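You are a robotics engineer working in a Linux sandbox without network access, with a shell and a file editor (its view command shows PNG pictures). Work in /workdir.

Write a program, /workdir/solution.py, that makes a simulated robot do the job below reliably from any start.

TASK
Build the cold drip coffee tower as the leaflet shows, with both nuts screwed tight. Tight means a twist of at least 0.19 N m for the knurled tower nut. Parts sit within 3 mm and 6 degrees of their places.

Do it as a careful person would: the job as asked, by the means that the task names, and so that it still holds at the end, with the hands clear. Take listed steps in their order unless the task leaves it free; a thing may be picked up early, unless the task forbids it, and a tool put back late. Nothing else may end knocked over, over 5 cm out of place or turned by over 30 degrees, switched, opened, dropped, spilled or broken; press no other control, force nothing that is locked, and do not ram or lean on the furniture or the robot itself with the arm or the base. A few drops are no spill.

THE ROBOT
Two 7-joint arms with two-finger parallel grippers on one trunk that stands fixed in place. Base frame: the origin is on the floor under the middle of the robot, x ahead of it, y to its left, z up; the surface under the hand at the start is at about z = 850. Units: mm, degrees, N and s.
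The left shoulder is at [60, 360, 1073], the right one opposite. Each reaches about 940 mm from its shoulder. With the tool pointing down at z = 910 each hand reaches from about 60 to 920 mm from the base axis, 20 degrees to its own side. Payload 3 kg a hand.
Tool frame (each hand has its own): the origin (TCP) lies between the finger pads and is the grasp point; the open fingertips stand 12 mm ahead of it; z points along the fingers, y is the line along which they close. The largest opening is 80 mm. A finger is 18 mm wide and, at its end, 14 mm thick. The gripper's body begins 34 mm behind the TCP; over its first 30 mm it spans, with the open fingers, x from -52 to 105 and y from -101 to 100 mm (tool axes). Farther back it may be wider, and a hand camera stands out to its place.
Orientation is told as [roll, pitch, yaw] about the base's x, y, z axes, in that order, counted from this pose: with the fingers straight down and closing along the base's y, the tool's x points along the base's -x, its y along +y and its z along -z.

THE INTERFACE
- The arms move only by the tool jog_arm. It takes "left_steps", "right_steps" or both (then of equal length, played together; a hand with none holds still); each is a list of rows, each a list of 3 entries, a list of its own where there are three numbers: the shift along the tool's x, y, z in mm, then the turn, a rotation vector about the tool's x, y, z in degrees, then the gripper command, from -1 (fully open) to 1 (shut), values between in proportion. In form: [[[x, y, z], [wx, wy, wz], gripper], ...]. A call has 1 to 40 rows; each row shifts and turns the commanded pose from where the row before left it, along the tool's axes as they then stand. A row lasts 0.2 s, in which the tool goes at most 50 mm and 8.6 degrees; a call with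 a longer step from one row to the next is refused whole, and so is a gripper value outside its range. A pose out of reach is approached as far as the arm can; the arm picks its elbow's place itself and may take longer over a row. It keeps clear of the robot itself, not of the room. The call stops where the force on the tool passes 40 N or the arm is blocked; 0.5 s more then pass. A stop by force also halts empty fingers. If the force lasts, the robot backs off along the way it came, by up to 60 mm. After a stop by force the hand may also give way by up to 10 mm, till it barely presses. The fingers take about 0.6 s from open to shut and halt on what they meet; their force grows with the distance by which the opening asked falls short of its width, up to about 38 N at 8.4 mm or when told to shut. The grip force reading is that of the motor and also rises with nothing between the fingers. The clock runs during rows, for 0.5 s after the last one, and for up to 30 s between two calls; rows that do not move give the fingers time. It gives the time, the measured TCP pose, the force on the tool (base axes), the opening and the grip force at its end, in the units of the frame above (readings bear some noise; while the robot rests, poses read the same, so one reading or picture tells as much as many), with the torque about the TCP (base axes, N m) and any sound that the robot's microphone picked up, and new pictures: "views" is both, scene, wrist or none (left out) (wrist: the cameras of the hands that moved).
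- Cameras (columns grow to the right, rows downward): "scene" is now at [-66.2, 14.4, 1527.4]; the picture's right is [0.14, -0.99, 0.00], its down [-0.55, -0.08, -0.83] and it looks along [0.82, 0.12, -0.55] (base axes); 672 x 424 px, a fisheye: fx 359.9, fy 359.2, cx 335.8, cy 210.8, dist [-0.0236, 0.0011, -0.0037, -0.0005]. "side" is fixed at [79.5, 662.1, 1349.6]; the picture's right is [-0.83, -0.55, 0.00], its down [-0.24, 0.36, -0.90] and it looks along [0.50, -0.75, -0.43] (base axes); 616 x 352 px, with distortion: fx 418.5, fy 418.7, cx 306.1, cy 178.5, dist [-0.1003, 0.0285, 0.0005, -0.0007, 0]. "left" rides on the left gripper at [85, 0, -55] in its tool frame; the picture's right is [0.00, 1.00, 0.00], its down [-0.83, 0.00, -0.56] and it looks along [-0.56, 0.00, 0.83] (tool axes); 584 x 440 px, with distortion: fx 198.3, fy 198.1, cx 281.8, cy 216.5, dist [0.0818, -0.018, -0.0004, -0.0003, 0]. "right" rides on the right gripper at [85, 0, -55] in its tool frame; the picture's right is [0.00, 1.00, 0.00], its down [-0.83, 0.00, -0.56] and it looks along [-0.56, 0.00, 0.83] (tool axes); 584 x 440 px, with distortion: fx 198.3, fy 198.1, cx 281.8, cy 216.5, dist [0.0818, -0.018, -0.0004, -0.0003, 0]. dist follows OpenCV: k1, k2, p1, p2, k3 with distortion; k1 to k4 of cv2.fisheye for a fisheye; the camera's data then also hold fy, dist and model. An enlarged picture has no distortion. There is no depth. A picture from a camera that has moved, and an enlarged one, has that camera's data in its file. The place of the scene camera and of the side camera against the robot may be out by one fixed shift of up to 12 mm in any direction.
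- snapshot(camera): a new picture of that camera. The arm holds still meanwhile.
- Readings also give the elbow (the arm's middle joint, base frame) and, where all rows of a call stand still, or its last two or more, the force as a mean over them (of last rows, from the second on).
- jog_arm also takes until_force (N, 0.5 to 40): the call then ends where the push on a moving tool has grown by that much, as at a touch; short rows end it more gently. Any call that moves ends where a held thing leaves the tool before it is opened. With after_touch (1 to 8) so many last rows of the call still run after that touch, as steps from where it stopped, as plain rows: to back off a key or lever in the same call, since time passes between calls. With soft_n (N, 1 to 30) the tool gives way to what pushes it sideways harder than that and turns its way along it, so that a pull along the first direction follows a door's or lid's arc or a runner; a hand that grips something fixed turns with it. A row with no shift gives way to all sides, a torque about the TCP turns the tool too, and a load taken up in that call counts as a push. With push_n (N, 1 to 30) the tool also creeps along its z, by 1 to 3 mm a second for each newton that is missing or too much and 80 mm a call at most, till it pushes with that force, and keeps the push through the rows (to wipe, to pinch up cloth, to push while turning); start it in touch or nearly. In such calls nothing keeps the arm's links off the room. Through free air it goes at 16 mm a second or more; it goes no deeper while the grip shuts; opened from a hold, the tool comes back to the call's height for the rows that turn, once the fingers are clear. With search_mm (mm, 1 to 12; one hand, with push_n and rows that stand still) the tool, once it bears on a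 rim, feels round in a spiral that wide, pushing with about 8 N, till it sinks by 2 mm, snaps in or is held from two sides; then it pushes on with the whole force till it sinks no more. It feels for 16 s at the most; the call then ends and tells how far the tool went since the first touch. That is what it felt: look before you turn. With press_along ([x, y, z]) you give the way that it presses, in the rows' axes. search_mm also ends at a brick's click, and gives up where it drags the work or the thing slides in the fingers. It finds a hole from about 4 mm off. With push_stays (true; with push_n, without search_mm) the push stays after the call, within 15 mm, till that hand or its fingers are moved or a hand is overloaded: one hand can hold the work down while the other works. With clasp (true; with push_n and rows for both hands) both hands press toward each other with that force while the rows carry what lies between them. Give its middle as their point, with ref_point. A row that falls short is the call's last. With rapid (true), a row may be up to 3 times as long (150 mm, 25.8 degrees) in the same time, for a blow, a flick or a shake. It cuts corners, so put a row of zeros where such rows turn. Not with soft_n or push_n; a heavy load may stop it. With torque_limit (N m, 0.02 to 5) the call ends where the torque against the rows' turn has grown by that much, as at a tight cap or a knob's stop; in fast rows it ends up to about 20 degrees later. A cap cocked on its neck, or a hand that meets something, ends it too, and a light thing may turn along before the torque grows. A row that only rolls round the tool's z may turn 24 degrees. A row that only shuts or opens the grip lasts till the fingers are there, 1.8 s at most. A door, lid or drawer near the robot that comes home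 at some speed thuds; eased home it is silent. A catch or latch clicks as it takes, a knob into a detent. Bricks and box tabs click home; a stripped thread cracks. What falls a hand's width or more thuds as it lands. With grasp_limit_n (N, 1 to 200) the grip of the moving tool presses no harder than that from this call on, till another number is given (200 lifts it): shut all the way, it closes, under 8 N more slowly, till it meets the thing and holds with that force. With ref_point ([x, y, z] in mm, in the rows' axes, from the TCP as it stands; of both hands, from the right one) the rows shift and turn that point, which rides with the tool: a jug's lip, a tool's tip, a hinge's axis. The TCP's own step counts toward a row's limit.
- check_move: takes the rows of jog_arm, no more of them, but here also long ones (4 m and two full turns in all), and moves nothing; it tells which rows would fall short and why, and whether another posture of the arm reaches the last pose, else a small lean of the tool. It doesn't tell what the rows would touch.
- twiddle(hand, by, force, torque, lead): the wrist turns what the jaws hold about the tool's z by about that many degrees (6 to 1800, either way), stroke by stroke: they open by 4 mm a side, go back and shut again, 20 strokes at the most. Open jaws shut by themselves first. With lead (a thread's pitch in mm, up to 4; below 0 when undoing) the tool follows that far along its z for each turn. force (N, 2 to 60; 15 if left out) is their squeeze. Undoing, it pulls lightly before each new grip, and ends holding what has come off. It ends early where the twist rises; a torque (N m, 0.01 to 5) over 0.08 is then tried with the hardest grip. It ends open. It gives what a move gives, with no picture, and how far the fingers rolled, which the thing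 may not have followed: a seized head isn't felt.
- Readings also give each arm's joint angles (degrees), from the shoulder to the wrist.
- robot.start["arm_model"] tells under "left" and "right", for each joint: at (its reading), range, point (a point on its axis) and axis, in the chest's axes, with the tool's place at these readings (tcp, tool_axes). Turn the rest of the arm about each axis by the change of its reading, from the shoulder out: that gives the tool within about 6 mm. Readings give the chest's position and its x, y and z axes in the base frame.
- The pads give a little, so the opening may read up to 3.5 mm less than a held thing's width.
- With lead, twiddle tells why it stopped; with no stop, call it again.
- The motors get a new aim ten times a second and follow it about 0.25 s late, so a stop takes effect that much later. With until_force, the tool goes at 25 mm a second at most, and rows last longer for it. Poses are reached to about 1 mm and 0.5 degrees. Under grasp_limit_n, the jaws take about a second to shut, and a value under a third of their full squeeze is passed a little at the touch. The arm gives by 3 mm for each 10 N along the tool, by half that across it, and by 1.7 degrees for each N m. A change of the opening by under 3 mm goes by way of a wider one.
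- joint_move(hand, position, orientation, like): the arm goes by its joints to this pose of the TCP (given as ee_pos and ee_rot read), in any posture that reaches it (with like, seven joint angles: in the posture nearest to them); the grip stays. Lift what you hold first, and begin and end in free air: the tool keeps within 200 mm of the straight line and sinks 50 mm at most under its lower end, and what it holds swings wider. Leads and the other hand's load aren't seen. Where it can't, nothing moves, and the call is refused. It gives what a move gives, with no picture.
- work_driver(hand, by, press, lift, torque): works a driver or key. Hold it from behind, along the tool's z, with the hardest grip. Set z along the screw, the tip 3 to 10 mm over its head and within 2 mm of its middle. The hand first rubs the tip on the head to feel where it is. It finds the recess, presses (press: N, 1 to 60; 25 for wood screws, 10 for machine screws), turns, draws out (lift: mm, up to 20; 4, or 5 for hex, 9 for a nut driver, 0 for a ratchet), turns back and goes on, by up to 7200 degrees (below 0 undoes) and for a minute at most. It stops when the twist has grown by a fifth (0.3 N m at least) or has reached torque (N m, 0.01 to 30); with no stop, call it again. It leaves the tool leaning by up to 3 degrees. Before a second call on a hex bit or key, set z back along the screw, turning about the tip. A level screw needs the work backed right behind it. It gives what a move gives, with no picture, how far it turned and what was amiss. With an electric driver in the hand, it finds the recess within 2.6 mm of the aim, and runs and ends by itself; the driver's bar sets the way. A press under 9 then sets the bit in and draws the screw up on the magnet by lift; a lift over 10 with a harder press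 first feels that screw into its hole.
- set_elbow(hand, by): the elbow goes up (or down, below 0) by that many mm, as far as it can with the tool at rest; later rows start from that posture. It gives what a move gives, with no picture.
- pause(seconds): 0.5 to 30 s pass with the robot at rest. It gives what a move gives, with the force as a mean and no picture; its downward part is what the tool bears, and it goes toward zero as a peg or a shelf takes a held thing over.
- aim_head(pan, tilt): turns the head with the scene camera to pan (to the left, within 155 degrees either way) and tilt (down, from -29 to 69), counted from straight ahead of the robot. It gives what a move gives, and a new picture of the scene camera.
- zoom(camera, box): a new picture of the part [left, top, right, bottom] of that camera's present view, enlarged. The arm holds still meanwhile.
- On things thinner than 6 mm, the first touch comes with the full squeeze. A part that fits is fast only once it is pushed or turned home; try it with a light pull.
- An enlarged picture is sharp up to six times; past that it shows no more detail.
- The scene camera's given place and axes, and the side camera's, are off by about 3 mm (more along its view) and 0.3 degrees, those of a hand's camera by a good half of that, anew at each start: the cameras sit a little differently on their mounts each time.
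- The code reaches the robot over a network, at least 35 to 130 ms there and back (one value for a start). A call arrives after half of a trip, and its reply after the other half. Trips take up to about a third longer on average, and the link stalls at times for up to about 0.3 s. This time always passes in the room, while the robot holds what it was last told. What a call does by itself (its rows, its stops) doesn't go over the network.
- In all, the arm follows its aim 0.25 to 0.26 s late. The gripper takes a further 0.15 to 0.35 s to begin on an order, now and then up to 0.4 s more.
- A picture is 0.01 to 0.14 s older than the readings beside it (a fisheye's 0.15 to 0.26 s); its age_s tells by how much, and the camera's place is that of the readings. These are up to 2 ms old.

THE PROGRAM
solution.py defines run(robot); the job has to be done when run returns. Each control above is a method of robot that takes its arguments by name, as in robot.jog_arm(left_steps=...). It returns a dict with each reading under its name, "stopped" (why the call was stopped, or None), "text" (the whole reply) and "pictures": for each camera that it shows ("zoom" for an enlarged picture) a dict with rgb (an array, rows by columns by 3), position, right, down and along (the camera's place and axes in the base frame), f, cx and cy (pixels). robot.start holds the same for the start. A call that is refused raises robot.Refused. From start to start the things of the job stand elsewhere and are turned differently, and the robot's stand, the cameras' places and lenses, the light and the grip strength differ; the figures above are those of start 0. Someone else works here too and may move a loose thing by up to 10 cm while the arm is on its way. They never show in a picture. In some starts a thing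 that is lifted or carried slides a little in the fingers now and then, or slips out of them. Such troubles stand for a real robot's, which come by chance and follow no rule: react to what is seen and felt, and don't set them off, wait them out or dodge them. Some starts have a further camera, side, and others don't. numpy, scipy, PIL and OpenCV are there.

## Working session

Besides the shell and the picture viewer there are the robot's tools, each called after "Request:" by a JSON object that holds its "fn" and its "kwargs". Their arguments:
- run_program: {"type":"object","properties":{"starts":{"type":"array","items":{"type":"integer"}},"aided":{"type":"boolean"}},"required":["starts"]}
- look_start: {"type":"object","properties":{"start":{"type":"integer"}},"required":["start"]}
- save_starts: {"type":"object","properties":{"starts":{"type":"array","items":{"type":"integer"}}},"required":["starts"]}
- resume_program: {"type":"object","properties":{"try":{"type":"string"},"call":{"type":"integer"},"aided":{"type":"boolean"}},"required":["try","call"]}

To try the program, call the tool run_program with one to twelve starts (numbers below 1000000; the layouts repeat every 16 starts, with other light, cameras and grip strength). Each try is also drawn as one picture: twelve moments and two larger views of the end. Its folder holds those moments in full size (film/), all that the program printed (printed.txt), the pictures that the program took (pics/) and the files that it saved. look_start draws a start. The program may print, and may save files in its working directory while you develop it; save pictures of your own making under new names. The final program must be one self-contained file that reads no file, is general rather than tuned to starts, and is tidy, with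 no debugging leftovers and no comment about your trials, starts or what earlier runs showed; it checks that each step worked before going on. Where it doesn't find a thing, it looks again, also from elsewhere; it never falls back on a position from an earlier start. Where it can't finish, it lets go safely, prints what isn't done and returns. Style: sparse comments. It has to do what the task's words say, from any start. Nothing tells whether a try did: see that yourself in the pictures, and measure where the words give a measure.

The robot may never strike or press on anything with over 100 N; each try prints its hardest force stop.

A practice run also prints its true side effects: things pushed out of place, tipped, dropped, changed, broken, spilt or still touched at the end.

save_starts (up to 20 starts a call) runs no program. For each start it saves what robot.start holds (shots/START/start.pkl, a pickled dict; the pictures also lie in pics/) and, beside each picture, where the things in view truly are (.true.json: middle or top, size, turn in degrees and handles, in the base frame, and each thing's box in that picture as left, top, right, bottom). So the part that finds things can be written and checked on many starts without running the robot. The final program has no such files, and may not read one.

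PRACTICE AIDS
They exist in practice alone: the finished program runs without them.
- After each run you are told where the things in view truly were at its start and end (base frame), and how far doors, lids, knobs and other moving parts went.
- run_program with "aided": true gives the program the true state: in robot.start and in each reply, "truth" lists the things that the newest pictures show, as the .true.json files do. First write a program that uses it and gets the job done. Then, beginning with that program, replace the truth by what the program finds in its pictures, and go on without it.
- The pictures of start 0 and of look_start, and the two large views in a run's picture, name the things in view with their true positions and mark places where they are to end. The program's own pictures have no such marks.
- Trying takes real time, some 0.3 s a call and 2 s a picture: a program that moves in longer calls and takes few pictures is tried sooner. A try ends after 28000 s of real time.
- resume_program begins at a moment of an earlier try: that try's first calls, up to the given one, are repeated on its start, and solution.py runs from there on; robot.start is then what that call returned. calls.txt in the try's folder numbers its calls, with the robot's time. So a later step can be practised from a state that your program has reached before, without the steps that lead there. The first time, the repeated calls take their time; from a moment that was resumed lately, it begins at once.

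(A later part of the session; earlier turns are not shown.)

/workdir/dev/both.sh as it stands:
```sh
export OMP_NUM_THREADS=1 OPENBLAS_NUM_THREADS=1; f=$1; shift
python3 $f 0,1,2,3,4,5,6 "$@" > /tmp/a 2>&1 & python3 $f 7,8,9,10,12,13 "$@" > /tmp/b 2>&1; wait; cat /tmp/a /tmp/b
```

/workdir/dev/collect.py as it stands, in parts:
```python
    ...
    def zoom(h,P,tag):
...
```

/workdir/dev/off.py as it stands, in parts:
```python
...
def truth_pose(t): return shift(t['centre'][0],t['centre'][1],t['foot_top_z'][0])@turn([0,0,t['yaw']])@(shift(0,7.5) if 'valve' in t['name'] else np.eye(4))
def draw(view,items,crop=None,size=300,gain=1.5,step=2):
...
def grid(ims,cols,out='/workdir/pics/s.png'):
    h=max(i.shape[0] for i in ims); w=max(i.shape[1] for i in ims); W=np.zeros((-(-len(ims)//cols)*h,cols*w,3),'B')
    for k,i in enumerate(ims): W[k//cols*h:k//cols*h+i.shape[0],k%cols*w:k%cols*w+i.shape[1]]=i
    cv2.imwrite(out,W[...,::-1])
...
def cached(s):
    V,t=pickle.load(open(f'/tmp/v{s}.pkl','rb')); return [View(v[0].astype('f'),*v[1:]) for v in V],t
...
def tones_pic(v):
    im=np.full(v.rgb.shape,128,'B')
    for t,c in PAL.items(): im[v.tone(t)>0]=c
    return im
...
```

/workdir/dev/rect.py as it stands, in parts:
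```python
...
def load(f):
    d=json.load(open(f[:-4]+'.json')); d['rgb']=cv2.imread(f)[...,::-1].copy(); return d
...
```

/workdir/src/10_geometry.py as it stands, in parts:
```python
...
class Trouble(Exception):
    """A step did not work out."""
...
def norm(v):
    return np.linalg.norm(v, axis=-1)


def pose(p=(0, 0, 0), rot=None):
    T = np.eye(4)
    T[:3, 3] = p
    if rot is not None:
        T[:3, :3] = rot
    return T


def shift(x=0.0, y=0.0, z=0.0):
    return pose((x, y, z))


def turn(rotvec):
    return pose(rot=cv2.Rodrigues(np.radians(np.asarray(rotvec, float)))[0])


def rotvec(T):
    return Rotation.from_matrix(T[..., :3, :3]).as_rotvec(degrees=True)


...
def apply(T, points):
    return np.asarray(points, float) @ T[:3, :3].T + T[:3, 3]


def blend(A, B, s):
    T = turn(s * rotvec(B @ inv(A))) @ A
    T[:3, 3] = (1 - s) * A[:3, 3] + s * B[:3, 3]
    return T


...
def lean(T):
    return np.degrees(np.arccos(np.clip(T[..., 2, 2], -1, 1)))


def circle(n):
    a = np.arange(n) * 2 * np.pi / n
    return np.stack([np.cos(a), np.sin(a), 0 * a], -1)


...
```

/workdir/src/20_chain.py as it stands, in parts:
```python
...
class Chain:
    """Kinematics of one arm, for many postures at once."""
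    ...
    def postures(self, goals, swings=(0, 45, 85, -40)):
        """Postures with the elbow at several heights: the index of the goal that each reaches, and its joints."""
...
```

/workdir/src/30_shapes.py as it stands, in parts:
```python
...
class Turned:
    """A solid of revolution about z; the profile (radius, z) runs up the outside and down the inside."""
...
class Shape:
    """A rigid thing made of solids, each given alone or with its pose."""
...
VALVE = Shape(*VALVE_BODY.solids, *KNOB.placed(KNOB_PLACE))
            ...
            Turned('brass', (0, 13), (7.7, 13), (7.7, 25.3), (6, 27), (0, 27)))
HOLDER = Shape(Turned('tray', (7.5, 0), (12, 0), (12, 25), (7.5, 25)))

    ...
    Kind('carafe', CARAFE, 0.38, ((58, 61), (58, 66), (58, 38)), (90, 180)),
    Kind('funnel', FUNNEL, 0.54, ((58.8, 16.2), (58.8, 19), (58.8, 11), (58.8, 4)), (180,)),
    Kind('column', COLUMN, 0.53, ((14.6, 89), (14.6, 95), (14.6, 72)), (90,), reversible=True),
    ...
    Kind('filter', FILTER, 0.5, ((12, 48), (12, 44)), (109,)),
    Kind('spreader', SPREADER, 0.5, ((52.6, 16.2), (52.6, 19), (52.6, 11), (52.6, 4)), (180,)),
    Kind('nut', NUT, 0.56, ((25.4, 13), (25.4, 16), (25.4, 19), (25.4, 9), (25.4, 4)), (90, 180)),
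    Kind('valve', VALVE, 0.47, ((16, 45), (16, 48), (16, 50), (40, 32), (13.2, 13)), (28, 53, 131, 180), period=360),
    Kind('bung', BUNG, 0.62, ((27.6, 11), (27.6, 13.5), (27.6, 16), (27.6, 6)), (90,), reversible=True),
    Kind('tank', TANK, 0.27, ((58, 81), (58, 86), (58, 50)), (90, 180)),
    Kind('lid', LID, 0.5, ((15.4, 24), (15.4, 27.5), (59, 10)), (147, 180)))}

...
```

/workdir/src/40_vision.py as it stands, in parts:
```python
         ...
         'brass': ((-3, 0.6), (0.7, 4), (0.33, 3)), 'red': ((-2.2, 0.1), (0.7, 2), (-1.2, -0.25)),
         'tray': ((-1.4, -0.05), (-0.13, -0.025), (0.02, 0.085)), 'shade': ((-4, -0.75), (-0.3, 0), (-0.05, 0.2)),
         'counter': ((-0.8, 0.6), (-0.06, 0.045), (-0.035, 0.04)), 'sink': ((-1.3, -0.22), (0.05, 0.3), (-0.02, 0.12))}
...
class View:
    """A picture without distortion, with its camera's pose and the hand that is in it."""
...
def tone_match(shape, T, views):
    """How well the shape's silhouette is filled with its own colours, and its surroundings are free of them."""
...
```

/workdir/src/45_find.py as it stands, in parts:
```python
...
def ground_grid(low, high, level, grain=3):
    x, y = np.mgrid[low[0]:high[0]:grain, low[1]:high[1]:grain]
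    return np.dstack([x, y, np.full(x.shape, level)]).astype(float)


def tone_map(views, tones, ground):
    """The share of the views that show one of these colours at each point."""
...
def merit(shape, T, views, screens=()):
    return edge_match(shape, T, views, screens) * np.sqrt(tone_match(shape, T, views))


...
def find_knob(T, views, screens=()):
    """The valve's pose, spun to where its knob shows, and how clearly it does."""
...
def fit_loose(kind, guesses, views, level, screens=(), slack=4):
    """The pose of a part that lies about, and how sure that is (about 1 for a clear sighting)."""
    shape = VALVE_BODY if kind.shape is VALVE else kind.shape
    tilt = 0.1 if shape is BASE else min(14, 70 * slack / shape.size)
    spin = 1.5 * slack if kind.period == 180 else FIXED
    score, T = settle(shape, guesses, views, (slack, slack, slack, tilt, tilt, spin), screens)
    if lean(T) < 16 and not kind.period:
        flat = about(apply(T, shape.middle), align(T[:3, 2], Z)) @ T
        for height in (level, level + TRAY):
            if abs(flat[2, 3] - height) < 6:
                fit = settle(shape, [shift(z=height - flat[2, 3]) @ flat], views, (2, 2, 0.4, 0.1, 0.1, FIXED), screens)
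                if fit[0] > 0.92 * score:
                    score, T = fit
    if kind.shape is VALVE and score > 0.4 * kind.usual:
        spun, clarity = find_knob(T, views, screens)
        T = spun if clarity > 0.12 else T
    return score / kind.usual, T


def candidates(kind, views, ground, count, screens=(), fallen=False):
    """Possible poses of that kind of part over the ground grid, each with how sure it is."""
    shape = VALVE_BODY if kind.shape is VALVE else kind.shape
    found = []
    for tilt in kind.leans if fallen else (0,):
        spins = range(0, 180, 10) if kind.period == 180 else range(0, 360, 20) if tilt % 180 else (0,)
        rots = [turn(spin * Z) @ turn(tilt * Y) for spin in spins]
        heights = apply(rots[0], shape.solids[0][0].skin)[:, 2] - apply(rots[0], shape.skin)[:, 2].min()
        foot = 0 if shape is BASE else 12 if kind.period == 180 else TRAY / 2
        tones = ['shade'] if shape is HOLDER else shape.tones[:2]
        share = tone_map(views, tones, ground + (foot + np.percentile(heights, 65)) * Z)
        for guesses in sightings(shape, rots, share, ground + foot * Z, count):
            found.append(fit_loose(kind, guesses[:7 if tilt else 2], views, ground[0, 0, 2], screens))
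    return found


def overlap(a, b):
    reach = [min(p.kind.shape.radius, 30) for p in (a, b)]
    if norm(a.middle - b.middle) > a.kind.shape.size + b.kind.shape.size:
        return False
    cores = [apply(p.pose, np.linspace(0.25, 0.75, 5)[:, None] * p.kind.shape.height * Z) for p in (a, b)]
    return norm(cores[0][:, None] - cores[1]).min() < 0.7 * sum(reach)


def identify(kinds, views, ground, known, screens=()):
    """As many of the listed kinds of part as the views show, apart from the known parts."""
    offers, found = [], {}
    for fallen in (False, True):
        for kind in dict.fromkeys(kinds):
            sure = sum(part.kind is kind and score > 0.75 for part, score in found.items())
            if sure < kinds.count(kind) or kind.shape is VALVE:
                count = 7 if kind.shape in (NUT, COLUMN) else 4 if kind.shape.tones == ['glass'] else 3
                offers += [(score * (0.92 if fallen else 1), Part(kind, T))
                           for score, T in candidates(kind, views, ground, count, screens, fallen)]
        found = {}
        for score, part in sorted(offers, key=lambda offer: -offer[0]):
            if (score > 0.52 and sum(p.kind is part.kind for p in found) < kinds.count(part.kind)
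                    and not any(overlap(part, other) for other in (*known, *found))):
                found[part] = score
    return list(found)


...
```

View /workdir/pics/s.png

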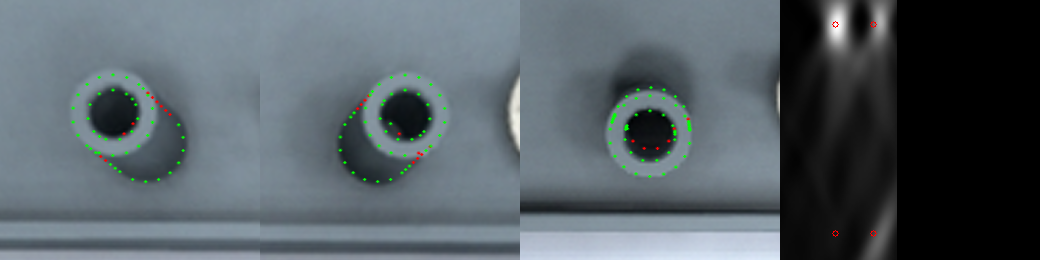

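```bash
cd /workdir; python3 - <<'E'
s=open('src/30_shapes.py').read()
s=s.replace("HOLDER = Shape(Turned('tray', (7.5, 0), (12, 0), (12, 25), (7.5, 25)))","HOLDER = Shape(Turned('shade', (0, 0), (12.7, 0), (12.7, 25), (7.7, 25), (0, 25)))")
s=s.replace("(58.8, 4)), (180,))","(58.8, 4)), (18, 180))").replace("(52.6, 4)), (180,))","(52.6, 4)), (18, 180))").replace("(25.4, 4)), (90, 180))","(25.4, 4)), (24, 90, 180))").replace("(27.6, 6)), (90,)","(27.6, 6)), (24, 90)").replace("(147, 180)","(18, 147, 180)")
open('src/30_shapes.py','w').write(s)
s=open('src/40_vision.py').read()
s=s.replace("'shade': ((-4, -0.75), (-0.3, 0), (-0.05, 0.2))","'shade': ((-4, -0.85), (-0.7, -0.09), (-0.2, 0.4))")
open('src/40_vision.py','w').write(s)
s=open('src/45_find.py').read()
s=s.replace("""        spun, clarity = find_knob(T, views, screens)
        T = spun if clarity > 0.12 else T
""","""        spun, clarity = find_knob(T, views, screens)
        T = spun if clarity > 0.06 else T
""")
s=s.replace("""        tones = ['shade'] if shape is HOLDER else shape.tones[:2]
        share = tone_map(views, tones, ground + (foot + np.percentile(heights, 65)) * Z)""","""        share = tone_map(views, shape.tones[:2], ground + (foot + np.percentile(heights, 70)) * Z)""")
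s=s.replace("""        spins = range(0, 180, 10) if kind.period == 180 else range(0, 360, 20) if tilt % 180 else (0,)
""","""        stride = 360 if tilt % 180 == 0 else 50 if shape.size < 20 or tilt < 30 else 20
        spins = range(0, 180, 10) if kind.period == 180 else range(0, 345, stride)
""")
s=s.replace("""            sure = sum(part.kind is kind and score > 0.75 for part, score in found.items())
            if sure < kinds.count(kind) or kind.shape is VALVE:""","""            sure = sum(part.kind is kind and score > 0.75 and lean(part.pose) < 6 for part, score in found.items())
            if sure < kinds.count(kind):""")
open('src/45_find.py','w').write(s)
E
cat > src/50_arm.py <<'E'
# ---------------------------------------------------------------- one arm

class Arm:
    def __init__(self, robot, readings, side):
        self.robot, self.readings, self.side = robot, readings, side
        self.chain, self.lens = Chain(robot.start, side), robot.start['pictures'][side]
        self.outward = -self.chain.inward
        self.mount, self.cast = CAMERA_MOUNT, (0, 0)
        self.opening = 80
        self.load = self.hold = None  # the part in the hand, and its pose in the tool frame
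        self.home = shift(360, 480 * self.outward, 1290) @ DOWN
        self.home_joints = self.chain.postures(self.home[None], (0,))[1][0]

    @property
    def tool(self):
        angles = self.readings[self.side + '_ee_rot']
        return pose(self.readings[self.side + '_ee_pos'], Rotation.from_euler('xyz', angles, True).as_matrix()) @ DOWN

    @property
    def joints(self):
        return np.array(self.readings[self.side + '_joint angles'])

    @property
    def width(self):
        return self.readings[self.side + '_width']

    def call(self, control, **arguments):
        reply = getattr(self.robot, control)(**arguments)
        self.readings.update(reply)
        if self.load and self.opening == 0 and self.width < 4:
            raise Trouble(f'the {self.load.kind.name} slipped out of the fingers')
        return reply

    def move(self, *legs, **options):
        """Goes straight to each (pose, mm per row) in turn. Gives the reason if it was stopped."""
        poses = [self.tool]
        for goal, stride in legs:
            start = poses[-1]
            count = 1 + int(max(norm(goal[:3, 3] - start[:3, 3]) / stride, norm(rotvec(inv(start) @ goal)) / 6))
            poses += [blend(start, goal, (i + 1) / count) for i in range(count)]
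        steps = [inv(a) @ b for a, b in zip(poses, poses[1:])]
        rows = [[step[:3, 3].tolist(), rotvec(step).tolist(), 1 - self.opening / 40] for step in steps]
        for i in range(0, len(rows), 40):
            if stopped := self.call('jog_arm', **{self.side + '_steps': rows[i:i + 40]}, **options)['stopped']:
                return stopped
        return None

    def reach(self, goal, stride=25, tolerance=0.35):
        """Moves through free air until the tool is at the goal."""
        for _ in range(4):
            self.move((goal, stride))
            if norm(self.tool[:3, 3] - goal[:3, 3]) + norm(rotvec(inv(self.tool) @ goal)) < tolerance:
                break

    def rise(self, height):
        start = self.tool
        self.move((shift(z=min(height, 12)) @ start, 6), (shift(z=height) @ start, 22))

    def grip(self, opening):
        self.opening = float(np.clip(opening, 0, 80))
        self.move((self.tool, 1))

    def swing(self, goal, joints):
        angles = Rotation.from_matrix((goal @ DOWN)[:3, :3]).as_euler('xyz', True)
        reply = self.call('joint_move', hand=self.side, position=goal[:3, 3].tolist(), orientation=angles.tolist(),
                          like=joints.tolist())
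        if reply['stopped']:
            raise Trouble(f'the {self.side} arm was stopped: {reply["stopped"]}')

    def look(self, points):
        """A list with an enlarged picture of the points; empty if they are out of view."""
        lens, camera = self.lens, self.tool @ self.mount
        ahead = apply(inv(camera), points)
        xy = ahead[:, :2] / np.maximum(ahead[:, 2:], 1)
        xy /= np.maximum(1, norm(xy)[:, None] / 1.7)
        r2 = norm(xy)[:, None] ** 2
        uv = xy * (1 + lens['dist'][0] * r2 + lens['dist'][1] * r2 ** 2) * lens['f'] + (lens['cx'], lens['cy'])
        size = np.array(lens['rgb'].shape[1::-1])
        low, high = np.clip([uv.min(0), uv.max(0)], 0, size)
        if (high - low).min() < 10:
            return []
        pad = np.maximum(size / 6 - (high - low), 0) / 2
        box = np.clip([low - pad, high + pad], 0, size).ravel()
        picture = self.robot.zoom(camera=self.side, box=box.tolist())['pictures']['zoom']
        return [View(picture['rgb'], camera, picture['f'], (picture['cx'], picture['cy']), self.tool, self.width, self.cast)]

    def look_at(self, point, radius):
        return self.look(point + radius * np.vstack([circle(8), Z, -Z, circle(8)[:, [0, 2, 1]], circle(8)[:, [2, 0, 1]]]))


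E
bash dev/both.sh dev/t9.py | cut -c1-200
```

```text
0 18 15s 3s ['lid 3.0 13/17'] [('n', 609, 357, 858, 0), ('n', 550, 31, 858, 0), ('h', 458, -326, 870, 0)]
1 18 17s 3s ['valve 1.6 3/0', 'lid 1.3 16/19'] [('n', 362, 143, 858, 0), ('n', 491, 50, 858, 0), ('h', 408, -276, 870, 0)]
2 17 27s 3s ['MISSING tank'] [('n', 496, -19, 858, 0), ('n', 562, 12, 858, 0), ('h', 508, -275, 870, 0)]
3 18 24s 3s ['valve 2.5 27/29'] [('n', 460, -33, 858, 0), ('n', 673, 58, 866, 0), ('h', 508, -325, 870, 0)]
4 18 15s 3s ['dark shelf 2.5 0/0', 'bung 2.4 0/0'] [('n', 382, 117, 858, 0), ('n', 719, 221, 858, 0), ('h', 408, -225, 870, 0)]
5 18 20s 3s ['pale shelf 1.7 3/0'] [('n', 324, -58, 858, 0), ('n', 436, 307, 859, 0), ('h', 358, -375, 870, 0)]
6 18 23s 3s ['filter 2.5 0/0'] [('n', 672, 388, 859, 0), ('n', 489, 40, 859, 0), ('h', 507, -275, 870, 0)]
7 18 16s 3s ['bung 2.4 0/0'] [('n', 402, 201, 859, 0), ('n', 589, 148, 863, 28), ('h', 458, -225, 870, 0)]
8 18 25s 3s [] [('n', 519, 72, 858, 0), ('n', 687, 385, 863, 18), ('h', 508, -225, 870, 0)]
9 17 27s 3s ['MISSING grounds glass'] [('n', 501, 66, 859, 0), ('h', 508, -275, 870, 0), ('n', 539, 331, 864, 35)]
10 18 23s 3s [] [('n', 573, 458, 860, 0), ('h', 508, -225, 870, 0), ('n', 872, 326, 858, 0)]
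12 17 20s 3s ['MISSING valve'] [('n', 398, 277, 859, 0), ('n', 787, 176, 859, 0), ('h', 446, -269, 870, 0)]
13 18 22s 2s ['tank 2.7 6/5', 'lid 2.3 16/19'] [('n', 515, 442, 859, 0), ('n', 555, 153, 867, 0), ('h', 409, -226, 870, 0)]
```

```bash
cd /workdir; python3 - <<'E'
s=open('src/45_find.py').read()
a=s.index('def overlap'); b=s.index('def identify')
s=s[:a]+'''def overlap(a, b):
    """Whether much of either part lies within the other's bounds."""
    for one, other in ((a, b), (b, a)):
        points, (low, high) = apply(inv(one.pose), other.skin), one.kind.shape.solids[0][0].bounds
        if ((points > low - 1) & (points < high + (1, 1, 10))).all(1).mean() > 0.35:
            return True
    return False


'''+s[b:]
open('src/45_find.py','w').write(s)
E
cat > dev/t1.py <<'E'
exec(open('/workdir/dev/off.py').read())
V,t=cached(9); g=ground_grid((270,-620),(1020,620),850)
for sc,T in candidates(KINDS['grounds glass'],V,g,4): print(sc,T[:3,3],lean(T))
T=truth_pose([x for x in t if x['name']=='grounds glass'][0]); print(merit(GLASS,T,V)/.31,tone_match(GLASS,T,V))
ims=[draw(v,[(GLASS,T)],(T[:3,3]+36*Z,90),size=260,step=8) for v in V[1:]]
for v in V[1:]:
    w=View(tones_pic(v),v.camera,v.f,v.centre,v.tool,80,v.cast); ims.append(draw(w,[],(T[:3,3]+36*Z,90),size=260,gain=1))
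grid(ims,5)
E
python3 dev/t1.py
```

```text
0.5830504145291338 [ 860.55 -131.25  849.93] 0.03930399097835342
0.43213714389840424 [ 906.49 -222.15  857.9 ] 0.025287062467630128
0.5706082464391753 [802.87 -17.88 850.03] 0.12312017525677997
0.7643895785922696 0.6052122649987419
```

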